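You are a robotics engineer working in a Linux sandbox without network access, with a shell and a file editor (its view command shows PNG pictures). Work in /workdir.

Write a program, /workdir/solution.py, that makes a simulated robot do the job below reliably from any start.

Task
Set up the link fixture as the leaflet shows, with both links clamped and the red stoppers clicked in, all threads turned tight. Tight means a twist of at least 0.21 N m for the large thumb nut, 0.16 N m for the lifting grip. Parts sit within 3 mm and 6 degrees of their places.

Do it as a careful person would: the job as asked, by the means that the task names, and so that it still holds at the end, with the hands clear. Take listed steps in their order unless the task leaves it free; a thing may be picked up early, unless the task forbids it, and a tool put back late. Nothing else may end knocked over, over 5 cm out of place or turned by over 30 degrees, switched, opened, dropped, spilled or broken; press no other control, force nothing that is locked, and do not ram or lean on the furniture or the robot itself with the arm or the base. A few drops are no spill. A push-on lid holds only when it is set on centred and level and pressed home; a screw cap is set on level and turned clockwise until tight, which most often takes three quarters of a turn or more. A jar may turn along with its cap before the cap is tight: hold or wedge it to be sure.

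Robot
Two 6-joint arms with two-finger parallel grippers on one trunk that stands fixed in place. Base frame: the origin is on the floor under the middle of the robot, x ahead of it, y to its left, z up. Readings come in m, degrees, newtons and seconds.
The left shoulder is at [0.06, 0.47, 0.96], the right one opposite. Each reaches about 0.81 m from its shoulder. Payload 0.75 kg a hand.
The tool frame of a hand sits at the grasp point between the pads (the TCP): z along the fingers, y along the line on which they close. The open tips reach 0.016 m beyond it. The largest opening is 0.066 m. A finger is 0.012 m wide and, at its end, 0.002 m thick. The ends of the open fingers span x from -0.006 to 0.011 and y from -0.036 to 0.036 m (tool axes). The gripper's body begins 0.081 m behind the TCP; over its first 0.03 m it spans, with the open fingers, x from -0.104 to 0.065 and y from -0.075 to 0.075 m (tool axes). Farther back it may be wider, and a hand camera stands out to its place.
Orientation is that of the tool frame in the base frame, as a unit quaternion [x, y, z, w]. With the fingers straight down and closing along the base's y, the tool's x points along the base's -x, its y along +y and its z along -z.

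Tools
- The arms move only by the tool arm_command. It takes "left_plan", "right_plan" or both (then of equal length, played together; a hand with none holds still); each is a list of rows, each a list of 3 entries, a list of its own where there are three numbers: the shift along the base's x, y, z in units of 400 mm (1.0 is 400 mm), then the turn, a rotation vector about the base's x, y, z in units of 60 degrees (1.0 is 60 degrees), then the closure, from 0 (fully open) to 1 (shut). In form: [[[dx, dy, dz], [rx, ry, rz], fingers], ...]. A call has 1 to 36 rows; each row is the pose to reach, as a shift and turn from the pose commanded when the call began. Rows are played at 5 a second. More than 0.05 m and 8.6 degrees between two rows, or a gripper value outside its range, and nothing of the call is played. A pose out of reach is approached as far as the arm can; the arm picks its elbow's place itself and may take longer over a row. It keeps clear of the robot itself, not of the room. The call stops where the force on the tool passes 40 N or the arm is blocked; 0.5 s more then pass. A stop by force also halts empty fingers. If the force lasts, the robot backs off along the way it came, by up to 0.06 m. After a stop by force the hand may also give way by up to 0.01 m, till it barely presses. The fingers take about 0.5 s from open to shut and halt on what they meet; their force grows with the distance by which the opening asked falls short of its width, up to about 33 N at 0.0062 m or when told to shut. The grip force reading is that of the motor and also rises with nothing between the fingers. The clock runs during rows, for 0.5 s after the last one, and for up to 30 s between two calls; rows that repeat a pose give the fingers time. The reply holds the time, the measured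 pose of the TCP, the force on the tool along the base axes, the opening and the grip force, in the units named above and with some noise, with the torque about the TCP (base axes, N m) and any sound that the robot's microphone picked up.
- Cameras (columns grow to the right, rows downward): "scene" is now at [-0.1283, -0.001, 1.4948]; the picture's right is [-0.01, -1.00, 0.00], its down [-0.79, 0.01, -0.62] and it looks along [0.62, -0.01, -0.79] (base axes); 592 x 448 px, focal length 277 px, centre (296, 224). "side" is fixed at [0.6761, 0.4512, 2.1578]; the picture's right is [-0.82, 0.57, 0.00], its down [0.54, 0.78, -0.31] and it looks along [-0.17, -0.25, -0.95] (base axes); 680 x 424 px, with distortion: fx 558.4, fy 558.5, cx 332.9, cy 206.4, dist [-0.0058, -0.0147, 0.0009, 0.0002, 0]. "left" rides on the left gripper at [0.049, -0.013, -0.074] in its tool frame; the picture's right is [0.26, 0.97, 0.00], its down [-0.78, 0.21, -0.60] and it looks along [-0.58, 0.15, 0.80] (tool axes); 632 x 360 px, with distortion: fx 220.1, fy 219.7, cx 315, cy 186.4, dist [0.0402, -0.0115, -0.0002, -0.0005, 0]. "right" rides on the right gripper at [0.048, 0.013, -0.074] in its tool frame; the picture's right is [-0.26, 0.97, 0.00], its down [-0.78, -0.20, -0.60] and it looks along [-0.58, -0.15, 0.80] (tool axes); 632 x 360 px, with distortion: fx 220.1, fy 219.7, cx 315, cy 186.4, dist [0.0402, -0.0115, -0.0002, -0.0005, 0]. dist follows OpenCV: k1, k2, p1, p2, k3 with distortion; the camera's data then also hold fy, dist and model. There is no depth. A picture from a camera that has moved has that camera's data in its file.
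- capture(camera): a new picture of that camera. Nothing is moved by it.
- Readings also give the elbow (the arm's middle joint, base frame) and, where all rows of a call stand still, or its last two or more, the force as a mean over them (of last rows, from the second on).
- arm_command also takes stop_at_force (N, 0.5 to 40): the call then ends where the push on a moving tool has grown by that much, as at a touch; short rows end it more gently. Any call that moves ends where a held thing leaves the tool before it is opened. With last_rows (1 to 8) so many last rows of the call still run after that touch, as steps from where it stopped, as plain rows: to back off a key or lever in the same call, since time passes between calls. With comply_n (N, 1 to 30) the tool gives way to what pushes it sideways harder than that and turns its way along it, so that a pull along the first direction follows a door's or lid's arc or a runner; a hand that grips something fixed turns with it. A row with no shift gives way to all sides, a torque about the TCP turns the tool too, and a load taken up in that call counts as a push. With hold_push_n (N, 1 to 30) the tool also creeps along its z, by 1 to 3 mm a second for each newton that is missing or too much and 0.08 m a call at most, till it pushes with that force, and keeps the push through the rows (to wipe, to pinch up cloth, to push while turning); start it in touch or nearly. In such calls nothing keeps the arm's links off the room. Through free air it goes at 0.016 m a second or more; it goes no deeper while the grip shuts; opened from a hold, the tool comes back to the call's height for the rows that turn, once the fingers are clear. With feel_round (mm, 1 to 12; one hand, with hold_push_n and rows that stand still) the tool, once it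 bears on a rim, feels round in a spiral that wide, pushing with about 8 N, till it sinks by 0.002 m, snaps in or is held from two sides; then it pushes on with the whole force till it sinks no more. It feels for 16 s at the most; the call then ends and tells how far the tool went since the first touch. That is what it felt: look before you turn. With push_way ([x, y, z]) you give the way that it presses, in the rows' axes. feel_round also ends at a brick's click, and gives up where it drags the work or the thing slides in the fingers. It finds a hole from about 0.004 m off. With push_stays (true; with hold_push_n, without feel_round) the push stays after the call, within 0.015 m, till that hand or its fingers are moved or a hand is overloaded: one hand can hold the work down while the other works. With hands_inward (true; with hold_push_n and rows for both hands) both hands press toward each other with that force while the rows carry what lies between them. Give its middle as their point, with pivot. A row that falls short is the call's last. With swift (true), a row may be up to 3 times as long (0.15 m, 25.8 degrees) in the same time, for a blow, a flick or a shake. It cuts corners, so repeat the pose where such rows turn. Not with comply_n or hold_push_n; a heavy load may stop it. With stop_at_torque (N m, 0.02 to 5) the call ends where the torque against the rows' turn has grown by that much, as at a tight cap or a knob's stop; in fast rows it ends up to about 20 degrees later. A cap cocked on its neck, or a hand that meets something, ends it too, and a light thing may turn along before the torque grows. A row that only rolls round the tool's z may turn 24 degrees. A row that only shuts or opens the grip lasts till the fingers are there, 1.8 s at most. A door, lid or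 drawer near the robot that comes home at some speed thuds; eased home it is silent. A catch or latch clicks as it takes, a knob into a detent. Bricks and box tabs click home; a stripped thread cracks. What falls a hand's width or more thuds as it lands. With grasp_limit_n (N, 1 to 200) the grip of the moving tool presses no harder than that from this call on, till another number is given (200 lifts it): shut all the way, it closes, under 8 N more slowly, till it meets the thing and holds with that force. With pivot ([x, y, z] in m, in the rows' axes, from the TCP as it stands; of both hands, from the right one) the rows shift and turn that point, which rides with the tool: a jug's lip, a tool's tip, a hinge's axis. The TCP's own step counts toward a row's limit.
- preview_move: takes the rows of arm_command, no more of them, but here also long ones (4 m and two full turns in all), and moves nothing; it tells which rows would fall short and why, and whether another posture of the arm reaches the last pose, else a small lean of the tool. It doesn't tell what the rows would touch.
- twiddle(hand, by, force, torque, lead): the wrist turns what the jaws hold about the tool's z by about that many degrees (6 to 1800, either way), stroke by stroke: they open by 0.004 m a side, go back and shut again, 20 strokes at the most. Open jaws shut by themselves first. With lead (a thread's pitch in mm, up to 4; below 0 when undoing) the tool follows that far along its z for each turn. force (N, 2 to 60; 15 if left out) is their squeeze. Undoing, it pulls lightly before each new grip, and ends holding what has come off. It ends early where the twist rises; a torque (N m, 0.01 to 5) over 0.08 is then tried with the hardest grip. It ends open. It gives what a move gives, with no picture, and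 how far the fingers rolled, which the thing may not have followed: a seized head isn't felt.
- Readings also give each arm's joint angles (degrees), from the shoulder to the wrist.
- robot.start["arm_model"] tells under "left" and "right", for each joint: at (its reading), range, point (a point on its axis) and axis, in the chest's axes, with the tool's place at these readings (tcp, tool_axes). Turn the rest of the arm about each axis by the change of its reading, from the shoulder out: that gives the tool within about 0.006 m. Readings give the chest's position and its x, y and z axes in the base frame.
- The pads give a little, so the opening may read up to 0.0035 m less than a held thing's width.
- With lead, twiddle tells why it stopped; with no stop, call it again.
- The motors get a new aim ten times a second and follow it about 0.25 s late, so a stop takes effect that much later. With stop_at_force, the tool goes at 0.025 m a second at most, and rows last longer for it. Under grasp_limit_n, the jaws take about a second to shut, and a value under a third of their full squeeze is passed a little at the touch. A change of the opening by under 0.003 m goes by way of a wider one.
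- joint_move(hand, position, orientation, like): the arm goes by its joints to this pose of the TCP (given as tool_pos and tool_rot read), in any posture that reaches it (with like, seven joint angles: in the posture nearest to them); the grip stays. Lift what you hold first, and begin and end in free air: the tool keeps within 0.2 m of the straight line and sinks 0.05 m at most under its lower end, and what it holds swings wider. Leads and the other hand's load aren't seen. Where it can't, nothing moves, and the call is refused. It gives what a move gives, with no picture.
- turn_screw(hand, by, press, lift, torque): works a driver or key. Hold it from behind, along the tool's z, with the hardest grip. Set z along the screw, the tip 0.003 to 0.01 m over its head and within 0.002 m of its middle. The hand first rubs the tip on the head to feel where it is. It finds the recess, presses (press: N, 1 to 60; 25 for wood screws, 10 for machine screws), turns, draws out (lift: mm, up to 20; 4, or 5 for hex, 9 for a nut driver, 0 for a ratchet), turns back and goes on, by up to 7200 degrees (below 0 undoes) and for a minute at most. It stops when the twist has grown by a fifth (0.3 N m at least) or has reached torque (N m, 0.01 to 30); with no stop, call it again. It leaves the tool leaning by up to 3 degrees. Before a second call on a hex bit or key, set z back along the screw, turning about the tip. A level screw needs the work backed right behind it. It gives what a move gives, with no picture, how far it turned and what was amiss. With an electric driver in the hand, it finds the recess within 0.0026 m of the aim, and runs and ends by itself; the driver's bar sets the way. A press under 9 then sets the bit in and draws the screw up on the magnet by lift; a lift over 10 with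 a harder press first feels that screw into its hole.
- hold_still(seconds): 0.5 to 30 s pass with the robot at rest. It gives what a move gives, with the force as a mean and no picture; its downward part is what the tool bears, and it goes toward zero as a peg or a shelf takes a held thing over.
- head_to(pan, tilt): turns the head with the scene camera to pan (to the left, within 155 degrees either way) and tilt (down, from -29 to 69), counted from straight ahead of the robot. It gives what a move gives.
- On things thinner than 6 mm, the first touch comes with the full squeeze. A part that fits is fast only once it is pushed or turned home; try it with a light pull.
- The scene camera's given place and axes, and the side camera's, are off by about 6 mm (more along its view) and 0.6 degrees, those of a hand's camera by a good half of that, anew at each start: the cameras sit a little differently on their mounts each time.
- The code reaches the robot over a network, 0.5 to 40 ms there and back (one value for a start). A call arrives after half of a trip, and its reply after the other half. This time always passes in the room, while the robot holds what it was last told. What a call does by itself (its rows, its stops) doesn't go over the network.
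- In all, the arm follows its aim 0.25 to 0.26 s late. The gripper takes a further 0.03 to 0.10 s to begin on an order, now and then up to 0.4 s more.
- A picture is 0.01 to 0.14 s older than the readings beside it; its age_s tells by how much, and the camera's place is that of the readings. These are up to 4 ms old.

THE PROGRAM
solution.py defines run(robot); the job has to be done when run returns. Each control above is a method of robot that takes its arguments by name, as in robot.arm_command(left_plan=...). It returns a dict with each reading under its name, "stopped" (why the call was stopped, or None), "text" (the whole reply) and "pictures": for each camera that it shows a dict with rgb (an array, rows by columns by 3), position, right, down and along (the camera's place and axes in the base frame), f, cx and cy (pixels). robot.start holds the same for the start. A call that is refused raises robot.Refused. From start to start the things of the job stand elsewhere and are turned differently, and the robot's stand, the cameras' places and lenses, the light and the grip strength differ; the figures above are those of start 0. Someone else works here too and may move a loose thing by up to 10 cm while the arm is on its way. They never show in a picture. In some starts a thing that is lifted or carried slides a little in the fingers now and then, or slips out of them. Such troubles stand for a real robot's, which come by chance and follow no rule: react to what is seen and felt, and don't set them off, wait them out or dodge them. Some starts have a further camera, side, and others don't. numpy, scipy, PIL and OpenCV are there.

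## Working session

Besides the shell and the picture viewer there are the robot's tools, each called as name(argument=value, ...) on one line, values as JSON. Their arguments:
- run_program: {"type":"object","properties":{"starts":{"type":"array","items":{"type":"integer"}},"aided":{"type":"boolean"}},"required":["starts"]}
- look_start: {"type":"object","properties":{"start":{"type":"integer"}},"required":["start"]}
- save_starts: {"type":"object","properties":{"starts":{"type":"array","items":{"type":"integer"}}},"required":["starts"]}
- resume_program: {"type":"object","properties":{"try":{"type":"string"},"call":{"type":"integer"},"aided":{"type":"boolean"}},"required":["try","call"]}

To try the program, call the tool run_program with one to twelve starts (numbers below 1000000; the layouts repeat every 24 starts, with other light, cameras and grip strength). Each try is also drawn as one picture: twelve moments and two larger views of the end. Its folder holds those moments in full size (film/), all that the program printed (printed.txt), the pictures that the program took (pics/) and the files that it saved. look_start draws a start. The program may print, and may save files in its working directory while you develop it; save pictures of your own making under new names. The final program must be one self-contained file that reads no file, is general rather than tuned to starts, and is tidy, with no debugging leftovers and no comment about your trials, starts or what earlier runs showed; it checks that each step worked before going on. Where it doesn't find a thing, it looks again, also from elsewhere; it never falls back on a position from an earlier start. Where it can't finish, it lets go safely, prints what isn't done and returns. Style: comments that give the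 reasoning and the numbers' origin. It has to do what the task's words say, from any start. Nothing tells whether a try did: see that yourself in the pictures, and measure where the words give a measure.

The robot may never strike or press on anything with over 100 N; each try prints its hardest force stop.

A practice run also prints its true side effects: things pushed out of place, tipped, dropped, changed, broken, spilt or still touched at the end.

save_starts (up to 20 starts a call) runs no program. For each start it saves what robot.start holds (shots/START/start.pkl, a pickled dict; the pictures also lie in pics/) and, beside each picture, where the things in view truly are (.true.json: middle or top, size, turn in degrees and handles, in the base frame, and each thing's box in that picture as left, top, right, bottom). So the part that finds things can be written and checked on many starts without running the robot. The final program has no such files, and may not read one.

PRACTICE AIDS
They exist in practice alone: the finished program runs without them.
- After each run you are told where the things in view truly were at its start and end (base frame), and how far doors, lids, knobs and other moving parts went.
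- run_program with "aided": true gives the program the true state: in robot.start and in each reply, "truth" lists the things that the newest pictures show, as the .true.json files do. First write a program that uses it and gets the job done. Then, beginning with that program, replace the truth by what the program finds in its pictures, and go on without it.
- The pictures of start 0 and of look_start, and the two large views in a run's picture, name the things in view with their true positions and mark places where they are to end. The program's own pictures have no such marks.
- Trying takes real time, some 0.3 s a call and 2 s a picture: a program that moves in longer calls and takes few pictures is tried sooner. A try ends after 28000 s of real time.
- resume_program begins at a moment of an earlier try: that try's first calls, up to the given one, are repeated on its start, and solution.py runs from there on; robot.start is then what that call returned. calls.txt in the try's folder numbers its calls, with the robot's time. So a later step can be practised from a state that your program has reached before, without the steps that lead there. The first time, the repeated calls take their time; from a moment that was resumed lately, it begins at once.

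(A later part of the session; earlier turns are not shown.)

View /workdir/pics/a.png

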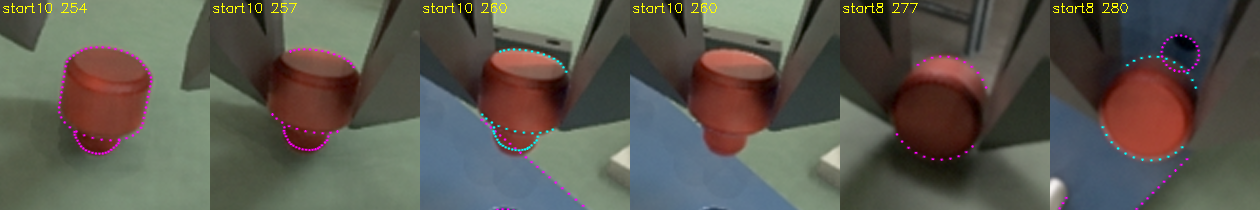

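```bash
cd /workdir; wc -l src/*.py; ls; ls dev runs; cat build.py; cat dev/harness.py; cat dev/exp12.py
```

```text
   95 src/a_math.py
   92 src/b_shape.py
   53 src/c_hand.py
  173 src/c_parts.py
  182 src/d_fit.py
   60 src/e_kin.py
  243 src/f_arm.py
   79 src/g_plate.py
  141 src/h_find.py
  135 src/i_plan.py
  294 src/j_bench.py
  160 src/k_hold.py
  175 src/l_mount.py
   68 src/m_job.py
 1950 total
build.py
dev
pics
runs
shots
solution.py
src
start0
dev:
alldet.sh
base0.py
benches
body1.py
brief.py
bundle.py
cal1.pkl
cal1.py
col1.py
common.py
cu.py
det0.py
det1.py
det2.pkl
det2.py
det3.py
det4.py
det5.py
dyn.py
dyn10.py
dyn11.py
dyn12.py
dyn13.py
dyn14.py
dyn2.py
dyn3.py
dyn4.py
dyn5.py
dyn6.py
dyn7.py
dyn8.py
dyn9.py
ed.py
err1.py
err2.py
err3.py
exp10.py
exp11.py
exp12.py
exp13.py
exp14.py
exp8.py
exp9.py
fing0.py
fing1.py
fing2.py
fing3.py
fing4.py
geo.py
harness.py
held1.py
held2.py
jj.py
leaf.py
lib.py
lift1.py
mk.py
mont.py
o1.txt
o2.txt
ortho.py
parts1.py
parts2.py
pl.py
plate1.pkl
plate1.py
plate2.pkl
plate2.py
plot.py
probes.py
reach.py
sn.py
stats.py
stats2.py
stop1.py
t1.py
t2.py
top.py

runs:
003_start0
004_start0
004_start5
004_start9
005_start0
005_start17
005_start5
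005_start9
006_start0
006_start5
007_start0
007_start9
008_start12
008_start14
008_start20
008_start3
008_start6
008_start8
009_start0
009_start14
009_start3
010_start0
010_start3
010_start5
011_start1
011_start14
011_start2
011_start4
011_start5
011_start7
012_start0
012_start14
012_start20
012_start3
012_start5
012_start6
013_start0
014_start20
015_start20
016_start20
017_start20
018_start1
018_start10
018_start5
018_start6
018_start8
018_start9
import sys,glob,base64,re
src=''.join(open(f).read() for f in sorted(glob.glob('/workdir/src/[a-y]_*.py')))
if sys.argv[1]=='final':
    out=''.join(l for l in src.splitlines(True) if '#DBG' not in l).rstrip()+'\n'
else:
    res=None
    if len(sys.argv)>2: res=(int(sys.argv[3]),base64.b64encode(open(f'/workdir/runs/{sys.argv[2]}/ck_{sys.argv[3]}.pkl','rb').read()).decode())
    out=src+f'RESUME={res!r}\n'+open('/workdir/dev/harness.py').read()+open(f'/workdir/dev/{sys.argv[1]}.py').read()
compile(out,'solution.py','exec'); open('/workdir/solution.py','w').write(out); print(len(out.splitlines()),'lines')
# ---- development harness
import os, pickle, io, time, base64, traceback
_N=[0]; _T=[0.0]; _OUT={}
def _f(name,mode):
    if name not in _OUT: _OUT[name]=open(name,mode)
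    return _OUT[name]
def _fmt(a):
    if isinstance(a,(float,np.floating)): return '%.2f'%a
    if isinstance(a,np.ndarray) or (isinstance(a,(list,tuple)) and a and isinstance(a[0],float)): return '['+' '.join('%.1f'%v if abs(v)>=0.95 else ('%.2f'%v).replace('0.','.') for v in np.ravel(a))+']'
    return str(a)
def say(*a):
    f=_f('say.txt','w'); f.write('%d %.0fs '%(_N[0],_T[0])+' '.join(map(_fmt,a))+'\n'); f.flush()
def _rec(d):
    f=_f('log.pkl','wb'); pickle.dump(d,f); f.flush()
def snap(tag,view,items,*a):
    say(tag,*a)
    _rec(dict(snap=tag,n=_N[0],side=view.arm.side,pose=view.pose,tool=view.tool,gap=view.arm.gap,items=[(t.kind.name,p) for t,p in items]))
def _named():
    return {**{'k'+k.name:k for k in PARTS+[FIXTURE,RACK,STAND]},**{'h'+k.name:k.shape for k in PARTS+[FIXTURE,RACK,STAND]},**{'s'+s.name:s for s in SEATS}}
def checkpoint(bench):
    ids={id(v):k for k,v in _named().items()}; ids[id(bench.robot)]='robot'
    with open('ck_%d.pkl'%_N[0],'wb') as f:
        p=pickle.Pickler(f); p.persistent_id=lambda o:ids.get(id(o)); p.dump(bench)
def restore(data,robot):
    u=pickle.Unpickler(io.BytesIO(data))
    class U(pickle.Unpickler):
        def persistent_load(s,k): return robot if k=='robot' else _named()[k]
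        def find_class(s,m,n): return globals()[n] if m=='soldev' else super().find_class(m,n)
    return U(io.BytesIO(data)).load()
import sys,types
_m=sys.modules['soldev']=types.ModuleType('soldev')
for _c in (Bench,Arm,Thing,Kind,Shape,Hold,Grasp): _c.__module__='soldev'; setattr(_m,_c.__name__,_c)
class Spy:
    def __init__(s,robot): s._r=robot; s.start=robot.start; s.Refused=robot.Refused; _rec(dict(n=0,name='start',r=s._lean(robot.start)))
    def _lean(s,r): return {**r,'pictures':{c:{k:v for k,v in p.items() if k!='rgb'} for c,p in (r.get('pictures') or {}).items()}}
    def __getattr__(s,name):
        def call(**kw):
            try: r=getattr(s._r,name)(**kw)
            except s.Refused as e: say('REFUSED',name,e); raise
            _N[0]+=1; _T[0]=r.get('time_s',_T[0]); _rec(dict(n=_N[0],name=name,kw=kw,r=s._lean(r)))
            extra=[l for l in r['text'].split('\n') if l and not l.startswith(('left','right','time_s','chest','head'))]
            if name!='capture' and (extra or r.get('stopped')): say('TEXT',r.get('stopped'),extra)
            return r
        return call
def begin(robot):
    robot=Spy(robot); say(os.getcwd())
    if RESUME:
        _N[0]=RESUME[0]; return restore(base64.b64decode(RESUME[1]),robot)
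    bench=Bench(robot); bench.hold=None; bench.survey()
    say('survey',len(bench.loose),[len(a.sightings) for a in bench.arms],bench.plate.pose[:3,3]); checkpoint(bench)
    return bench
def run(robot):
    t0=time.time(); bench=begin(robot)
    try:
        for seat in SEATS:
            if not any(t.seat is seat for t in bench.things):
                try: fill(bench,seat)
                except Trouble as e:
                    say('GAVEUP',e)
                    if bench.hold or seat.kind in (PIN,POST,LINK,STRAP,WASHER): break
    except Exception: say('CRASH',traceback.format_exc()[-600:])
    checkpoint(bench); say('end wall',time.time()-t0)
```

```bash
cd /workdir; cat src/a_math.py src/b_shape.py src/c_hand.py src/c_parts.py
```

```text
from itertools import product

import cv2
import numpy as np
from scipy.optimize import least_squares
from scipy.spatial import ConvexHull
from scipy.spatial.transform import Rotation

# ----------------------------------------------------------------------------
# Geometry. Lengths are in mm and angles in degrees; a pose is a 4 x 4 matrix.
# ----------------------------------------------------------------------------

UP = np.array([0.0, 0.0, 1.0])


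def shift(x=0.0, y=0.0, z=0.0):
    pose = np.eye(4)
    pose[:3, 3] = x, y, z
    return pose


def turn(x=0.0, y=0.0, z=0.0):
    """The pose that turns by this rotation vector."""
    pose = np.eye(4)
    pose[:3, :3] = cv2.Rodrigues(np.radians([x, y, z]))[0]
    return pose


def inverse(pose):
    back = np.eye(4)
    back[:3, :3] = pose[:3, :3].T
    back[:3, 3] = -pose[:3, 3] @ pose[:3, :3]
    return back


def apply(pose, points):
    return np.asarray(points, float) @ pose[:3, :3].T + pose[:3, 3]


def rotation_vector(pose):
    return Rotation.from_matrix(pose[:3, :3]).as_rotvec(degrees=True)


def motion(step):
    """The pose for six numbers: a shift, then a rotation vector."""
    return shift(*step[:3]) @ turn(*step[3:])


def step_of(pose):
    return np.r_[pose[:3, 3], rotation_vector(pose)]


def about(point, pose):
    """The same motion, but with its turn about this point."""
    return shift(*point) @ pose @ shift(*-np.asarray(point, float))


def unit(vectors):
    vectors = np.asarray(vectors, float)
    return vectors / (np.linalg.norm(vectors, axis=-1, keepdims=True) + 1e-12)


def bearing(vector):
    return np.degrees(np.arctan2(vector[1], vector[0]))


def angle_between(a, b):
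    return np.degrees(np.arccos(np.clip(unit(a) @ unit(b), -1, 1)))


def wrap(angle, period=360.0):
    return (angle + period / 2) % period - period / 2


def swing(a, b):
    """The shortest turn that takes direction a to direction b."""
    return turn(*unit(np.cross(a, b)) * angle_between(a, b))


def raised(pose, height):
    return shift(z=height) @ pose


def upright(pose):
    return pose[2, 2] > 0.95


def line(start, end, stride):
    """The poses after start on a straight way to end; 6 mm of stride allow one degree."""
    move, rotation = (end - start)[:3, 3], rotation_vector(inverse(start) @ end)
    count = int(max(np.linalg.norm(move), 6 * np.linalg.norm(rotation)) / stride) + 1
    return [shift(*move * share) @ start @ turn(*rotation * share)
            for share in np.arange(1, count + 1) / count]


# ----------------------------------------------------------------------------
# Shapes: unions of convex pieces, with points strung along their edges.
# ----------------------------------------------------------------------------

def ring(radius, z, x=0.0, y=0.0, count=32):
    angles = np.arange(count) * 2 * np.pi / count
    return np.c_[x + radius * np.cos(angles), y + radius * np.sin(angles), np.full(count, z)]


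def lathe(*profile, x=0.0, y=0.0):
    """The corners of a turned piece, from its (radius, height) pairs."""
    return np.vstack([ring(radius, z, x, y) for radius, z in profile])


def box(length, width, bottom, top):
    return np.array([(x * length / 2, y * width / 2, z)
                     for x in (-1, 1) for y in (-1, 1) for z in (bottom, top)])


class Shape:
    """Convex pieces, plus marks: closed level lines such as the rims of holes.

    A mark is seen from above if its points run anticlockwise, else from below.
    """

    def __init__(self, pieces, marks=(), spacing=1.2):
        self.pieces = [np.asarray(piece, float) for piece in pieces]
        self.corners = np.vstack(self.pieces)
        self.middle = (self.corners.min(0) + self.corners.max(0)) / 2
        self.radius = np.linalg.norm(self.corners - self.middle, axis=1).max()
        self.planes = []
        rows = []

        def string(a, b, face, other, outward):
            length = np.linalg.norm(b - a)
            count = max(1, round(length / spacing))
            for along in (np.arange(count) + 0.5) / count:
                rows.append(np.r_[a + (b - a) * along, (b - a) / length, face, other,
                                  outward, length / count])

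        for piece in self.pieces:
            hull = ConvexHull(piece)
            self.planes.append(np.unique(hull.equations.round(5), axis=0))
            normals = hull.equations[:, :3]
            for face, k in zip(*np.nonzero(hull.neighbors > np.arange(len(normals))[:, None])):
                other = hull.neighbors[face, k]
                if normals[face] @ normals[other] < 0.99999:
                    a, b = piece[np.delete(hull.simplices[face], k)]
                    string(a, b, normals[face], normals[other], normals[face] + normals[other])
        solid_rows = len(rows)
        for mark in marks:
            normal = unit(np.cross(mark[1] - mark[0], mark[2] - mark[1]))
            for a, b in zip(mark, np.roll(mark, -1, axis=0)):
                string(a, b, normal, normal, np.cross(normal, b - a))
        rows = np.array(rows)
        self.points, self.tangents, self.faces, self.others = np.split(rows[:, :12], 4, axis=1)
        self.outward, self.lengths = unit(rows[:, 12:15]), rows[:, 15]
        self.marked = np.arange(len(rows)) >= solid_rows
        # Faces that meet at over 50 degrees are lit differently enough to show their edge.
        self.sharp = (np.sum(self.faces * self.others, axis=1) < 0.64) | self.marked

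    def distance(self, points):
        """How far these points lie outside the shape; too small near its corners."""
        return np.min([(points @ planes[:, :3].T + planes[:, 3]).max(1)
                       for planes in self.planes], axis=0)

    def hides(self, points, eye, margin=0.0):
        """Which points lie behind or in this shape, grown by margin (all in its frame)."""
        hidden = np.zeros(len(points), bool)
        rays = points - eye
        nearest = np.clip(rays @ (self.middle - eye) / np.sum(rays * rays, axis=1), 0, 1)
        miss = np.linalg.norm(eye + rays * nearest[:, None] - self.middle, axis=1)
        near = np.flatnonzero(miss < self.radius + 2 * abs(margin))
        for planes in self.planes if len(near) else ():
            rate = rays[near] @ planes[:, :3].T + 1e-12
            cut = (margin - planes[:, :3] @ eye - planes[:, 3]) / rate
            enters = np.where(rate < 0, cut, 0).max(1).clip(0, None)
            leaves = np.where(rate > 0, cut, 1).min(1).clip(None, 1)
            hidden[near] |= enters < leaves
        return hidden

    def edges_seen(self, eye):
        """The numbers of the edge points seen from eye, and which are on the outline."""
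        sight = eye - self.points
        front = np.sum(sight * self.faces, axis=1) > 0
        other = np.sum(sight * self.others, axis=1) > 0
        outline = front != other
        seen = np.flatnonzero(outline | (front & self.sharp))
        seen = seen[~self.hides(self.points[seen], eye, -0.02)]
        return seen, outline[seen]


# ----------------------------------------------------------------------------
# The gripper, in its tool frame. The finger's corners were triangulated from
# the hand cameras at several openings; y counts from the finger's inner tip.
# ----------------------------------------------------------------------------

FINGER_TIP = [(8.8, 0.1, 16.3), (-1.3, 0.1, 14.85), (8.8, 0.43, 16.3), (-1.3, 0.43, 14.85)]
FINGER_WAIST = [(-20.3, 5.4, -38.7), (19.3, 5.7, -38.7), (19.3, 26.4, -38.7), (-14, 26.4, -38.7)]
FINGER_KNEE = [(x, y, z) for y in (6.3, 29) for x, z in
               ((20, -41), (24, -44.5), (27, -48), (28, -52), (26.5, -57), (12, -81), (-32, -81))]
WIDEST = 66.0
PAD = (3.5, 0.0, 11.0)  # the middle of the pad's last centimetre


def crate(*spans):
    """Points on the faces of a box, too close together for a stud to pass between them."""
    ticks = [np.linspace(low, high, int((high - low) / 7) + 2) for low, high in spans]
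    grid = np.stack(np.meshgrid(*ticks), -1).reshape(-1, 3)
    return grid[np.any(grid[..., None] == spans, axis=(1, 2))]


# The body as one hand's camera shows the other: rail, camera (two boxes), bracket, wrist.
BODY = np.vstack([crate((-22, 22), (-77, 77), (-103, -76)),
                  crate((18, 58), (-27, 27), (-95, -72)), crate((58, 66), (-27, 27), (-95, -82)),
                  crate((-115, -22), (-24, 24), (-142, -96)),
                  crate((-42, 42), (-42, 42), (-200, -135))])


def both_fingers(pieces, gap):
    return [(np.array(piece) + (0, gap / 2, 0)) * (1, side, 1)
            for piece in pieces for side in (1, -1)]


def finger_outline(gap):
    """The fingers' straight outer edges, by which a hand's camera is located."""
    shape = Shape(both_fingers([FINGER_TIP + FINGER_WAIST], gap))
    x, _, z = shape.points.T
    shape.lengths[(z < -38) | ((z < -23) & (x > 6))] = 0  # these run into or behind the knee
    shape.sharp[:] = False
    return shape


def finger_bulk(gap):
    pieces = [FINGER_TIP + FINGER_WAIST, FINGER_WAIST + FINGER_KNEE]
    return Shape(both_fingers(pieces, gap), spacing=100)


ONE_FINGER = Shape([FINGER_TIP + FINGER_WAIST, FINGER_WAIST + FINGER_KNEE], spacing=3).points


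def hand_points(gap):
    return np.vstack([*both_fingers([ONE_FINGER], gap), BODY])


# ----------------------------------------------------------------------------
# The fixture and its parts. Sizes were measured by fitting these shapes to
# close-up pictures; a part's frame lies under its middle when it stands upright.
# ----------------------------------------------------------------------------

TABLE = 740.0
PLATE_SIZE = (160.0, 296.0, 20.0)
PLATE_TOP = TABLE + 23  # it stands on low feet
PIN_HOLES = [(-43, -25), (-43, 25), (-43, -79), (-43, 79)]
POST_HOLES = [(38, -52), (38, 52)]
STOPPER_HOLES = [(-58, -127), (-58, 127)]
BALL_HOLE = (58, -122)
TALL_STUDS = [(0, -52), (0, 52)]
SHORT_STUDS = [(0, -127), (0, 127)]
DOWELS = [(58, 107), (58, 129)]


def drum(radius, bottom, top):
    return lathe((radius, bottom), (radius, top))


PLATE = Shape(
    [box(*PLATE_SIZE[:2], -PLATE_SIZE[2], 0)]
    + [lathe((3.6, -1), (3.6, 57.5), (2.4, 60), x=x, y=y) for x, y in TALL_STUDS]
    + [lathe((4, -1), (4, 9), (2.8, 11.4), x=x, y=y) for x, y in SHORT_STUDS]
    + [lathe((3.1, -1), (3.1, 6.5), (1.9, 10.3), x=x, y=y) for x, y in DOWELS],
    [ring(5, 0, x, y, 24) for x, y in [*PIN_HOLES, *POST_HOLES, *STOPPER_HOLES, BALL_HOLE]]
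    + [np.array([(-77.5, -60, 0.2), (-72.4, -60, 0.2), (-72.4, 60, 0.2), (-77.5, 60, 0.2)])],
    spacing=2.5)

SHANK = lathe((4, 0), (4.9, 1.8), (4.9, 15))
BALL = lathe(*[(8.1 * np.cos(angle), 42.9 + 8.1 * np.sin(angle))
               for angle in np.radians(np.arange(-78.75, 90, 11.25))])
WEDGE = [(x, y, z) for y in (-12, 12)
         for x, z in ((49.8, 0), (49.8, 12), (-34, 12), (-52.3, 4.5), (-52.3, 0))]

COLOURS = GREEN, PALE, DARK, YELLOW, RED, BLUE = range(6)  # brass counts as yellow


class Kind:
    """A sort of thing.

    fold: how many turns about its z leave it the same, 0 for any.
    rests: the turns (about x, y) from upright in which it can lie still.
    grips: where the pads may hold it, as poses whose y is the line on which they close.
    """

    def __init__(self, name, count, shape, colour, fold, rests=(), grips=(), pad=PAD):
        self.name, self.count, self.shape, self.fold = name, count, shape, fold
        self.colour, self.grips, self.pad = colour, grips, pad
        self.rests = []
        for tilt in [(0, 0), *rests]:
            x, y, _ = apply(turn(*tilt), shape.middle)
            self.rests.append(shift(-x, -y, -apply(turn(*tilt), shape.corners)[:, 2].min())
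                              @ turn(*tilt))


def endwise(middle):
    """The grip on both ends of a round part that lies across the arm."""
    return shift(z=middle) @ turn(x=90)


# A grip lies some 9 mm over the face that the part is set down on, so the tips stay clear.
PIN = Kind("locating pin", 4,
           Shape([SHANK, drum(9, 14.2, 25.5), lathe((4, 25), (4, 33.6), (2.6, 37))]),
           PALE, 0, [(0, 90)], [shift(z=22.5), endwise(18.5)])
POST = Kind("heel post", 2,
            Shape([SHANK, drum(10, 14, 41.6), lathe((4, 41), (4, 48), (2.7, 51))]),
            YELLOW, 0, [(0, 90)], [shift(z=28), endwise(25.5)])
BALL_PIN = Kind("datum ball pin", 1,
                Shape([SHANK, drum(9, 14.3, 26.2), drum(2.8, 25, 40), BALL]),
                PALE, 0, [(0, 92)], [shift(z=22.8), endwise(25.5)])
STOPPER = Kind("red stopper", 2,
               Shape([lathe((3.8, 0), (4.9, 1.7), (4.9, 8)),
                      lathe((9, 7), (9, 16.7), (7.3, 18.6))]),
               RED, 0, [(0, 90), (0, 180)], [shift(z=13), shift(z=10.5), endwise(9.3)])
BLOCK = Kind("setting block", 1,
             Shape([box(40, 25, 0, 25)], [ring(3.4, 25, x) for x in (-11, 11)]),
             YELLOW, 2, [(90, 0)], [shift(z=12), shift(z=12) @ turn(z=90)])
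LINK = Kind("link", 2,
            Shape([box(80, 36.4, 0, 16)], [ring(4.6, 16, x) for x in (-27, 27)]),
            PALE, 2, [(90, 0)], [shift(x, 0, 10) for x in (0, -12, 12, -24, 24)])
STRAP = Kind("strap", 2, Shape([WEDGE], [ring(4.5, 12, x) for x in (0, 38)]),
             DARK, 1, [(0, 180), (90, 0), (-90, 0)],
             [shift(x, 0, 9) @ turn(z=way) for x in (0, -16, 16) for way in (0, 180)])
# The washer is so low that only a corner of each fingertip can hold it.
WASHER = Kind("washer", 2, Shape([drum(11.5, 0, 5)], [ring(4.5, 5)]),
              PALE, 0, [], [shift(z=-1.5), shift(z=3.4)], pad=(6.0, 0.0, 14.0))
NUT = Kind("thumb nut", 2, Shape([drum(15, 5, 16), drum(9, 0, 6)], [ring(4.3, 16)]),
           YELLOW, 0, [(0, 90), (0, 180)], [shift(z=11.5), shift(z=8), endwise(8)])
GRIP = Kind("lifting grip", 2,
            Shape([lathe((15, 35.2), (15, 46.5), (12.2, 50)), drum(10, 1, 36),
                   drum(10.8, 0, 11.3)]),
            DARK, 0, [(0, 83), (0, 180)], [shift(z=41), endwise(25)])
PARTS = [PIN, POST, BALL_PIN, STOPPER, BLOCK, LINK, STRAP, WASHER, NUT, GRIP]

# These stay where they are. The washers wait on the two pegs of the stand.
FIXTURE = Kind("plate", 1, PLATE, BLUE, 1)
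RACK = Kind("rack", 1, Shape([box(144, 144, 0, 18)], spacing=2.5), PALE, 4)
STAND = Kind("washer stand", 1, Shape([box(94, 40, 0, 8)], spacing=2.5), PALE, 2)
STAND_PEGS = [shift(x, 0, 16) for x in (-28, 28)]
FULL_STAND = Kind("washer stand with its washers", 1,
                  Shape(STAND.shape.pieces + [apply(peg, WASHER.shape.corners) for peg in STAND_PEGS],
                        spacing=2.5), PALE, 2)


class Thing:
    def __init__(self, kind, pose):
        self.kind, self.shape, self.pose = kind, kind.shape, pose
        self.seat = None

    @property
    def middle(self):
        return apply(self.pose, self.shape.middle)

    @property
    def top(self):
        return apply(self.pose, self.shape.corners)[:, 2].max()

    def on_table(self):
        """Its pose, not turned, if it lay at the table's height with its middle over the origin."""
        bottom = apply(self.pose, self.shape.corners)[:, 2].min()
        return shift(*-self.middle[:2], TABLE - bottom) @ self.pose

    def distance(self, points):
        """The least distance of these points from the thing; negative if one is inside."""
        local = apply(inverse(self.pose), points)
        near = np.all((local > self.shape.corners.min(0) - 40)
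                      & (local < self.shape.corners.max(0) + 40), axis=1)
        return self.shape.distance(local[near]).min(initial=40.0)

    def gaps(self, places, z):
        """How far each of these (x, y) places lies outside the thing, at the height z."""
        points = np.insert(places, 2, z, axis=-1).reshape(-1, 3)
        return self.shape.distance(apply(inverse(self.pose), points)).reshape(places.shape[:-1])


class Seat:
    """A part's place on the plate.

    entry: how far over it the part meets its hole or peg. let_go: how far over it the fingers
    open, because a thread begins there or because their tips would touch down.
    """

    def __init__(self, kind, place, height, entry, let_go=0.0, yaw=0):
        self.kind, self.entry, self.let_go = kind, entry, let_go
        self.pose = shift(*place, height) @ turn(z=yaw)
        self.name = f"{kind.name} at x {place[0]}, y {place[1]} mm on the plate"

    def holds(self, thing, plate):
        """Whether this thing sits here, at least as deep as it goes by its own weight."""
        pose = inverse(plate @ self.pose) @ thing.pose
        askew = thing.kind.fold and abs(wrap(bearing(pose[:3, 0]), 360 / thing.kind.fold)) > 6
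        highest = {STOPPER: 6, NUT: 9, GRIP: 7}.get(self.kind, 2.2)  # over a catch or thread
        return (thing.kind is self.kind and upright(pose) and not askew
                and np.linalg.norm(pose[:2, 3]) < 3 and pose[2, 3] < highest)


# The leaflet's steps 2 to 10, in its order.
SEATS = [
    *(Seat(PIN, hole, -14, 14) for hole in PIN_HOLES),
    *(Seat(POST, hole, -14, 14) for hole in POST_HOLES),
    Seat(BLOCK, (58, 118), 0, 10.3, yaw=90),
    Seat(BALL_PIN, BALL_HOLE, -14, 14),
    *(Seat(STOPPER, hole, -7, 7, 3) for hole in STOPPER_HOLES),
    *(Seat(LINK, (-43, y), 12, 11, yaw=90) for _, y in TALL_STUDS),
    *(Seat(STRAP, stud, 28, 32) for stud in TALL_STUDS),
    *(Seat(WASHER, stud, 40, 20, 10) for stud in TALL_STUDS),
    *(Seat(NUT, stud, 45, 15, 5) for stud in TALL_STUDS),
    *(Seat(GRIP, stud, 0, 11.4, 4.5) for stud in SHORT_STUDS),
]
```

```bash
cd /workdir; cat src/d_fit.py src/e_kin.py src/f_arm.py
```

```text
# ----------------------------------------------------------------------------
# Pictures, and fitting a shape's edges to them.
# ----------------------------------------------------------------------------

def sample(image, pixels):
    """Bilinear lookup at an array of (column, row) pairs that has two leading axes."""
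    return cv2.remap(image, pixels.astype(np.float32), None, cv2.INTER_LINEAR,
                     borderMode=cv2.BORDER_CONSTANT)


def on_level(camera, rays, z):
    """Where these rays of a camera meet the level z (far off if they don't)."""
    rays = rays @ camera[:3, :3].T
    return camera[:3, 3] + rays * (z - camera[2, 3]) / np.minimum(rays[:, 2:], -1e-3)


class View:
    """A picture with its lens, the camera's pose and the things that block its sight."""

    def __init__(self, picture):
        self.rgb = np.asarray(picture["rgb"], np.float32)
        self.size = np.array(self.rgb.shape[1::-1])
        self.focal = np.array([picture["f"], picture.get("fy", picture["f"])])
        self.centre = np.array([picture["cx"], picture["cy"]])
        self.dist = np.array(picture.get("dist", np.zeros(5)), float)
        axes = np.array([picture["right"], picture["down"], picture["along"]]).T
        self.pose = shift(*np.array(picture["position"]) * 1000)
        self.pose[:3, :3] = Rotation.from_matrix(axes).as_matrix()
        self.blockers = []
        smooth = cv2.GaussianBlur(self.rgb, (0, 0), 0.6)
        self.slopes = [cv2.Scharr(smooth, cv2.CV_32F, *way, scale=1 / 32)
                       for way in ((1, 0), (0, 1))]
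        logs = np.log(cv2.GaussianBlur(self.rgb, (0, 0), 0.8) + 4)
        # Brightness, then red and blue against green: shade changes the first alone.
        self.tones = np.dstack([logs[..., 1], logs[..., 0] - logs[..., 1],
                                logs[..., 2] - logs[..., 1]])
        # The slope that counts as half an edge: grain, plus a share of the brightness.
        self.faint = 1.5 + 0.035 * cv2.GaussianBlur(self.rgb.mean(2), (0, 0), 4)

    def project(self, points):
        local = apply(inverse(self.pose), points)
        depth = np.maximum(local[..., 2], 1.0)
        x, y = local[..., 0] / depth, local[..., 1] / depth
        k1, k2, p1, p2 = self.dist[:4]
        # The polynomial only holds up to the picture's corners.
        r2 = np.minimum(x * x + y * y, 3.2)
        gain = 1 + k1 * r2 + k2 * r2 * r2 + 2 * p1 * y.clip(-2, 2) + 2 * p2 * x.clip(-2, 2)
        return np.stack([x * gain + p2 * r2, y * gain + p1 * r2], -1) * self.focal + self.centre

    def rays(self, pixels):
        """The lines of sight through these pixels, in the camera's axes."""
        flat = ((np.asarray(pixels, float) - self.centre) / self.focal).reshape(-1, 1, 2)
        flat = cv2.undistortPoints(flat, np.eye(3), self.dist).reshape(-1, 2)
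        return np.c_[flat, np.ones(len(flat))]

    def covered(self, things, grow=0):
        """The mask of the pixels that these (shape, pose) pairs cover."""
        mask = np.zeros(self.rgb.shape[:2], np.uint8)
        for shape, pose in things:
            for piece in shape.pieces:
                corners = self.project(apply(pose, piece)).clip(-2e4, 2e4)
                cv2.fillConvexPoly(mask, cv2.convexHull(np.int32(corners * 16)), 1, shift=4)
        return cv2.dilate(mask, np.ones((2 * grow + 1,) * 2)) > 0

    def shows(self, points, blockers=(), margin=1.0):
        pixels = self.project(points)
        seen = np.all((pixels > 3) & (pixels < self.size - 4), axis=1)
        for shape, pose in [*self.blockers, *blockers]:
            back = inverse(pose)
            seen[seen] = ~shape.hides(apply(back, points[seen]), apply(back, self.pose[:3, 3]),
                                      margin)
        return seen

    def slope_across(self, pixels, normals):
        """The colour slope across each edge point's normal, and along its edge."""
        dx, dy = (sample(slope, pixels) for slope in self.slopes)
        nx, ny = normals[:, :1, None], normals[:, 1:, None]
        return (np.linalg.norm(dx * nx + dy * ny, axis=-1),
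                np.linalg.norm(dy * nx - dx * ny, axis=-1))


class Trace:
    """The edges of a shape in a given pose, as a view should show them."""

    def __init__(self, view, shape, pose, blockers=()):
        seen, outline = shape.edges_seen(apply(inverse(pose), view.pose[:3, 3]))
        free = view.shows(apply(pose, shape.points[seen]), blockers)
        self.share = free.mean() if len(free) else 0.0
        self.view, self.numbers, self.outline = view, seen[free], outline[free]
        self.local = shape.points[self.numbers]
        self.pixels = view.project(apply(pose, self.local))

        def drawn(directions):
            moved = apply(pose, self.local + 0.01 * directions[self.numbers])
            return (view.project(moved) - self.pixels) * 100

        along = drawn(shape.tangents)
        normals = unit(along)[:, ::-1] * (1, -1)
        outward = np.sum(normals * drawn(shape.outward), axis=1) > 0
        self.normals = np.where(outward[:, None], normals, -normals)
        # Blur ties neighbouring pixels together: 3 px of edge make one measurement.
        length = np.linalg.norm(along, axis=1) * shape.lengths[self.numbers]
        self.weights = np.minimum(length / 3, 1)

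    def strength(self, offsets):
        """How clear an edge lies at these pixel offsets from each point (0 to 1); its slope."""
        across, along = self.view.slope_across(self.pixels[:, None] + offsets, self.normals)
        clear = np.maximum(across - along, 0) ** 2
        return clear / (clear + sample(self.view.faint, self.pixels[:, None]) ** 2), across

    def slide(self, reach, stride=1.0):
        """The pixel shift, up to reach, at which the edges match best, and that match."""
        steps = np.arange(-(reach // stride), reach // stride + 1) * stride
        offsets = np.stack(np.meshgrid(steps, steps), -1).reshape(1, -1, 2)
        match = self.weights @ self.strength(offsets)[0] / self.weights.sum()
        best = np.argmax(match - 0.05 * np.sum(offsets[0] ** 2, axis=1) / reach ** 2)
        return offsets[0, best], match[best]

    def nearest_edges(self, reach):
        """For each point, how far along its normal the likeliest edge lies, and how clear."""
        steps = np.arange(-np.ceil(4 * reach) - 1, np.ceil(4 * reach) + 2) / 2
        clear, slope = self.strength(steps[None, :, None] * self.normals[:, None])
        before, here, after = slope[:, :-2], slope[:, 1:-1], slope[:, 2:]
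        clear = clear[:, 1:-1] * ((here >= before) & (here > after))
        liking = clear * np.sqrt(here) * np.exp(-0.5 * (steps[1:-1] / reach) ** 2)
        best = np.arange(len(clear)), liking.argmax(1)
        bend = np.maximum(2 * here[best] - before[best] - after[best], 1e-6)
        fine = np.clip(0.25 * (after[best] - before[best]) / bend, -0.25, 0.25)
        return steps[1:-1][best[1]] + fine, clear[best]


class Fit:
    """The pose of a shape that best explains the edges in some views.

    The pose may differ from guess by about sigma: three shifts and three turns in the
    axes of frame. Results: pose; match, the share of the visible edges that were found;
    seen, how many measurements that makes; information, the inverse covariance that the
    pictures alone give to those six numbers.
    """

    EDGE_NOISE = 0.5  # px; the scatter of edges round a true pose, with room for their bias

    def __init__(self, shape, views, guess, frame, sigma, blockers=(), start=None,
                 reaches=(3, 2, 1.4, 1, 0.8, 0.8)):
        prior = np.diag(1 / np.square(np.asarray(sigma, float)))
        within = inverse(frame) @ guess
        self.step = np.zeros(6)
        if start is not None:
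            self.step = step_of(inverse(frame) @ start @ inverse(within))
        self.pose = frame @ motion(self.step) @ within
        self.match = self.seen = self.share = 0.0
        self.information = np.zeros((6, 6))
        for reach in reaches:
            traces = [Trace(view, shape, self.pose, blockers) for view in views]
            self.traces = [trace for trace in traces if len(trace.local) >= 5]
            if not self.traces:
                self.match = self.seen = 0.0
                return
            nudged = [frame @ motion(self.step + 0.01 * way) @ within for way in np.eye(6)]
            rates = np.vstack([self.rates(trace, nudged) for trace in self.traces])
            gaps, clear = np.hstack([trace.nearest_edges(reach) for trace in self.traces])
            weights = np.hstack([trace.weights for trace in self.traces])
            left = gaps
            for _ in range(4):
                trust = weights * clear / (1 + (left / reach) ** 2) ** 2
                self.information = rates.T * trust @ rates / self.EDGE_NOISE ** 2
                pull = rates.T * trust @ gaps / self.EDGE_NOISE ** 2
                change = np.linalg.solve(self.information + prior, pull - prior @ self.step)
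                left = gaps - rates @ change
            self.pull = pull + self.information @ self.step
            self.step = self.step + change
            self.pose = frame @ motion(self.step) @ within
            self.seen = np.sum(weights * clear * np.exp(-0.5 * (left / 0.8) ** 2))
            self.match = self.seen / weights.sum()
            self.share = max(trace.share for trace in self.traces)

    @staticmethod
    def rates(trace, nudged):
        moved = trace.view.project(np.array([apply(pose, trace.local) for pose in nudged]))
        return np.sum((moved - trace.pixels) * trace.normals, axis=2).T * 100


# ----------------------------------------------------------------------------
# Kinematics of one arm, from its shoulder. All of it works on stacks of poses.
# The lengths are those of robot.start["arm_model"].
# ----------------------------------------------------------------------------

UPPER_ARM = np.hypot(300.0, 59.55)
ELBOW_KINK = np.degrees(np.arctan2(59.55, 300.0))
FOREARM = 300.0
HAND = 199.8


def hinge(axis, angles):
    """The poses that turn by these angles about the x (0), y (1) or z (2) axis."""
    angles = np.radians(angles)
    poses = np.tile(np.eye(4), (*np.shape(angles), 1, 1))
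    i, j = (axis + 1) % 3, (axis + 2) % 3
    poses[..., i, i] = poses[..., j, j] = np.cos(angles)
    poses[..., j, i], poses[..., i, j] = np.sin(angles), -np.sin(angles)
    return poses


def link_frames(joints):
    """The frames after each of the six joints, then the tool's."""
    q = np.moveaxis(np.asarray(joints, float), -1, 0)
    waist = hinge(2, q[0])
    upper = waist @ hinge(1, q[1] + ELBOW_KINK)
    elbow = upper @ shift(z=UPPER_ARM) @ hinge(1, q[2] - ELBOW_KINK)
    forearm = elbow @ shift(z=FOREARM) @ hinge(2, q[3])
    wrist = forearm @ hinge(1, q[4])
    flange = wrist @ hinge(2, q[5])
    return waist, upper, elbow, forearm, wrist, flange, flange @ shift(z=HAND)


def pose_of(joints):
    return link_frames(joints)[-1]


def joints_for(poses):
    """The elbow-up joint angles; a pose out of reach gives a straight elbow."""
    x, y, z = np.moveaxis(poses[..., :3, 3] - HAND * poses[..., :3, 2], -1, 0)
    bend = np.arccos(np.clip((x * x + y * y + z * z - UPPER_ARM ** 2 - FOREARM ** 2)
                             / (2 * UPPER_ARM * FOREARM), -1, 1))
    slope = (np.arctan2(np.hypot(x, y), z)
             - np.arctan2(FOREARM * np.sin(bend), UPPER_ARM + FOREARM * np.cos(bend)))
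    waist, slope, bend = np.degrees([np.arctan2(y, x), slope, bend])
    rest = hinge(1, -slope - bend) @ hinge(2, -waist) @ poses
    wrist = np.degrees([np.arctan2(rest[..., 1, 2], rest[..., 0, 2]),
                        np.arccos(np.clip(rest[..., 2, 2], -1, 1)),
                        np.arctan2(rest[..., 2, 1], -rest[..., 2, 0])])
    return np.stack([waist, slope - ELBOW_KINK, bend + ELBOW_KINK, *wrist], -1)


def torques_for(joints, wrench):
    """The joint torques (N m) that make this force (N) and torque (N m) at the TCP."""
    *frames, tool = link_frames(joints)
    return np.stack([np.sum(frame[..., :3, axis] * (
        np.cross(tool[..., :3, 3] - frame[..., :3, 3], wrench[:3]) / 1000 + wrench[3:]), -1)
        for frame, axis in zip(frames, (2, 1, 1, 2, 1, 2))], -1)


# ----------------------------------------------------------------------------
# One arm: its reading errors, its friction, its camera and its moves.
# ----------------------------------------------------------------------------

REACH = 597.0  # shoulder to wrist; 9 mm short of a straight elbow, where control is lost
HOVER = 35.0  # how much of the way to and from a grasp is all but plumb
CRUISE = PLATE_TOP + 78  # the lowest point of hand and load in transit: 18 mm over the studs


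class Trouble(Exception):
    """A step didn't work out."""


def read_pose(reading, side):
    pose = shift(*np.array(reading[side + "_tool_pos"]) * 1000)
    pose[:3, :3] = Rotation.from_quat(reading[side + "_tool_rot"]).as_matrix()
    return pose


def sag(joints):
    """How far each joint rests from its command: after the shoulder sank, and after it rose.

    Measured over the workspace; it grows with the levers of upper arm, forearm and hand.
    """
    frames = link_frames(joints)
    upper, fore, hand = (frames[k][:3, 2] @ frames[0][:3, 0] for k in (1, 2, 6))
    return np.array([[0, 0.87 * upper - 0.27, 0, 0, 0.25, 0],
                     [0, 1.37 * upper + 1.73 * fore + 0.35 * hand, 0.5 * fore, 0, -0.2, 0]])


class Arm:
    """Poses given to and taken from an arm are true ones, as far as it is calibrated."""

    # How large the unknown errors may be: six joint zeros, the flex of shoulder and elbow,
    # the shoulder's pose and the fingers' pose on the wrist.
    ERROR_SIZES = np.array([1, 0.7, 0.7, 3, 3, 3, 0.5, 0.5,
                            8, 8, 5, 0.2, 0.2, 0.5, 1, 1, 1.5, 0.4, 0.4, 0.4])
    GIVE = np.array([0.35, 0.19, 0.18, 1.2, 0.35, 1.2])  # degrees per N m, from pressing a table

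    def __init__(self, robot, side):
        self.robot, self.side = robot, side
        self.outward = 1 if side == "left" else -1
        self.base = shift(60, 470 * self.outward, 960)
        self.errors = np.zeros(len(self.ERROR_SIZES))
        self.sightings = []
        self.load = np.zeros((0, 3))  # the corners of what it holds, in the tool frame
        self.fences = []  # the things too tall to pass over, each with the way away from it
        self.closure = 0.0
        self.command = self.aim = self.trim = None
        self.heard = ""
        self.take(robot.start)
        self.mount = inverse(read_pose(robot.start, side)) @ View(robot.start["pictures"][side]).pose
        self.read_mount = self.mount

    def take(self, reading):
        self.reading = reading
        self.joints = joints_for(inverse(self.base) @ read_pose(reading, self.side))
        self.gap = reading[self.side + "_finger_gap"] * 1000
        self.force = np.array(reading[self.side + "_force"])  #DBG
        self.heard += str(reading.get("heard") or "")

    @property
    def pose(self):
        return self.true_pose(self.joints)

    @staticmethod
    def bend(joints, errors):
        flex = np.zeros(np.shape(joints))
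        flex[..., 1] = errors[6] * np.sin(np.radians(joints[..., 1] + ELBOW_KINK))
        flex[..., 2] = errors[7] * np.sin(np.radians(joints[..., 1] + joints[..., 2] + joints[..., 4]))
        return errors[:6] + flex

    def true_pose(self, joints, errors=None):
        errors = self.errors if errors is None else errors
        return (self.base @ motion(errors[8:14]) @ pose_of(joints + self.bend(joints, errors))
                @ motion(errors[14:]))

    def joints_to(self, poses):
        bent = joints_for(inverse(self.base @ motion(self.errors[8:14])) @ poses
                          @ inverse(motion(self.errors[14:])))
        return bent - self.bend(bent - self.errors[:6], self.errors)

    def calibrate(self):
        """Fit the errors to the sightings: read joints, each with the pose seen from the plate."""
        joints, seen = (np.array(column) for column in zip(*self.sightings))

        def misfit(errors):
            poses = self.true_pose(joints, errors)
            turns = Rotation.from_matrix(seen[:, :3, :3] @ poses[:, :3, :3].transpose(0, 2, 1))
            # A plate fit is good to about 0.4 mm and 0.1 degrees; a wrong one counts less.
            misses = np.c_[(seen - poses)[:, :3, 3] / 0.4, turns.as_rotvec(degrees=True) / 0.1]
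            damping = (1 + np.mean(misses ** 2, axis=1, keepdims=True) / 4) ** 0.35
            return np.r_[(misses / damping).ravel(), errors / self.ERROR_SIZES]

        self.errors = least_squares(misfit, self.errors, x_scale=self.ERROR_SIZES, max_nfev=30).x

    def view_of(self, picture):
        view = View(picture)
        view.arm, view.fingers = self, finger_bulk(self.gap)
        view.joints = joints_for(inverse(self.base) @ view.pose @ inverse(self.read_mount))
        self.aim_view(view)
        return view

    def aim_view(self, view):
        view.tool = self.true_pose(view.joints)
        view.pose = view.tool @ self.mount
        view.blockers = [(view.fingers, view.tool)]

    def look(self):
        return self.view_of(self.robot.capture(camera=self.side)["pictures"][self.side])

    def find_mount(self, views):
        """The camera sits some millimetres off its given place: the open fingers tell where."""
        for view in views:
            view.pose, view.blockers = self.read_mount, []
        fits = [Fit(finger_outline(self.gap), views, np.eye(4), shift(*self.read_mount[:3, 3]),
                    (4, 4, 4, 0.3, 0.1, 0.3), start=shift(*start),
                    reaches=(12, 8, 6, 4, 3, 2, 1, 1))
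                for start in ((0, 0, -4), (0, 3, 0), (0, -3, 0), (0, 0, 5))]
        self.mount = inverse(max(fits, key=lambda fit: fit.seen).pose) @ self.read_mount
        for view in views:
            self.aim_view(view)

    def sync(self):
        """Rows count from a commanded pose that no reading tells; a joint move sets it anew."""
        self.command = self.joints - sag(self.joints).mean(0)
        pose = self.base @ pose_of(self.command)
        self.take(self.robot.joint_move(
            hand=self.side, position=list(pose[:3, 3] / 1000),
            orientation=list(Rotation.from_matrix(pose[:3, :3]).as_quat())))

    def play(self, commands, gap=None, swift=False, **options):
        """Set the fingers' gap, then send these joint commands as rows, in one call or more."""
        if gap is not None and 1 - gap / WIDEST != self.closure:
            self.closure, commands = 1 - gap / WIDEST, [self.command, *commands]
        longest = np.array([48, 8.3]) * (3 if swift else 1)
        while commands:
            origin, steps = pose_of(self.command), [np.zeros((2, 3))]
            while commands and len(steps) < 32 and np.linalg.norm(steps[-1][1]) < 150:
                self.command, *commands = commands
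                pose = pose_of(self.command)
                step = np.array([(pose - origin)[:3, 3], rotation_vector(pose @ inverse(origin))])
                count = int(np.max(np.linalg.norm(step - steps[-1], axis=1) / longest)) + 1
                steps.extend(np.linspace(steps[-1], step, count + 1)[1:])
            rows = [[list(move / 400), list(rotation / 60), self.closure]
                    for move, rotation in steps[1:]]
            reply = self.robot.arm_command(**{self.side + "_plan": rows}, swift=swift, **options)
            self.take(reply)
            if reply["stopped"]:
                self.command = self.joints
                raise Trouble(reply["stopped"])
            if "out of reach" in reply["text"]:
                self.sync()
                raise Trouble("a pose was out of reach")

    def follow(self, poses, push=0.0, sinking=False, **options):
        """Move through these poses to about 2 mm; push (N) bears down by the joints' give."""
        before, commands = self.joints, []
        sunk, risen = sag(before)
        lifted = (before - self.command - sunk)[1] / max((risen - sunk)[1], 0.5)
        for joints in self.joints_to(np.array(poses)):
            # The shoulder's friction takes about 0.3 degrees of travel to change sides.
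            lifted = np.clip(lifted - (joints - before)[1] / 0.3, 0, not sinking)
            commands.append(joints - (1 - lifted, lifted) @ sag(joints)
                            + self.GIVE * torques_for(joints, np.array([0, 0, -push, 0, 0, 0])))
            before = joints
        self.aim, self.trim = poses[-1], np.zeros(3)
        self.play(commands + commands[-1:], **options)

    def move(self, goal, gap=None):
        self.follow(line(self.pose, goal, 8), gap=gap)

    def over(self, pose, height):
        """The pose at this height on the way down to a pose.

        The way slants a little toward the shoulder: then the elbow only ever folds, and
        its friction, worth 3 mm, always lies on the same side.
        """
        slant = 0.1 + (self.base[2, 3] - apply(pose, (0, 0, -HAND))[2]) / REACH
        return raised(self.drawn_in(pose, -max(slant, 0) * min(height, HOVER)), height)

    def descend(self, goal, stride=4.0, free=True):
        """Go on down. If the arm hangs free, what lasts of its last miss is taken off the aim."""
        waist = hinge(2, self.joints[0])[:3, :3]
        if free:
            self.trim -= (0.5, 1, 0.4) * np.clip((self.pose - self.aim)[:3, 3] @ waist, -4, 4)
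        trim, trimmed = self.trim, shift(*waist @ self.trim)
        self.follow(line(trimmed @ self.aim, trimmed @ goal, stride), sinking=True)
        self.aim, self.trim = goal, trim
        say("miss", (self.pose - goal)[:3, 3] @ waist, trim, self.force[2])  #DBG

    def wiggle(self):
        """Lean on the command to all sides, inward first: the soft joints make that 1 to 3 N."""
        centre, waist = pose_of(self.command), hinge(2, self.command[0])
        leans = [(-2, 0), (-3, 0), (-3, 0), (-2, 3), (-2, 3), (-2, -3), (-2, -3), (1.5, 0), (1.5, 0),
                 (0, 0)]
        self.play([joints_for(shift(*apply(waist, (*lean, 0))) @ centre) for lean in leans])

    def come_again(self, pose, height):
        """Rise straight up, and come down anew to this height over a pose."""
        way = self.way_down(pose, height)
        self.follow(line(self.pose, raised(self.pose, (way[0] - self.pose)[2, 3]), 8) + way)

    def relax(self):
        """Take the push off the command, so that the arm stays put when the fingers open."""
        self.play([self.joints - (0.75, 0.25) @ sag(self.joints)])

    def drawn_in(self, pose, by):
        return shift(*by * unit((self.base - pose)[:2, 3])) @ pose

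    def reach_to(self, poses):
        bend = np.radians(self.joints_to(poses)[..., 2] - ELBOW_KINK)
        return np.sqrt(UPPER_ARM ** 2 + FOREARM ** 2 + 2 * UPPER_ARM * FOREARM * np.cos(bend))

    def aloft(self, pose):
        """The pose lifted over all that stands on the table, in reach and off the fences."""
        points = np.vstack([hand_points(WIDEST), self.load])
        pose = raised(pose, max(0, CRUISE - apply(pose, points)[:, 2].min()))
        for _ in range(40):
            ways = [away for fence, away in self.fences if fence.distance(apply(pose, points)) < 12]
            if not ways and self.reach_to(pose) <= REACH:
                break
            pose = shift(*4 * unit(ways[0])) @ pose if ways else self.drawn_in(pose, 4)
        return pose

    def way_down(self, pose, height):
        top = self.over(pose, max(HOVER, height + 18))
        return [top, *line(top, self.over(pose, height), 8)]

    def travel(self, *ending, gap=None):
        """Up, across by the joints, which keeps them in their ranges, and down to these poses."""
        start, end = self.aloft(self.pose), self.aloft(ending[0])
        first, last = self.joints_to(np.array([start, end]))
        count = int(np.max(np.abs(last - first) / (4, 4, 7, 7, 7, 7))) + 1
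        across = [self.aloft(pose) for pose in self.true_pose(np.linspace(first, last, count + 1))]
        way = line(self.pose, start, 25) + across + line(end, ending[0], 20) + list(ending)
        self.follow([pose for pose, after in zip(way, way[1:]) if not np.allclose(pose, after)]
                    + way[-1:], gap=gap)

    def set_gap(self, gap):
        self.play([self.command], gap)
```

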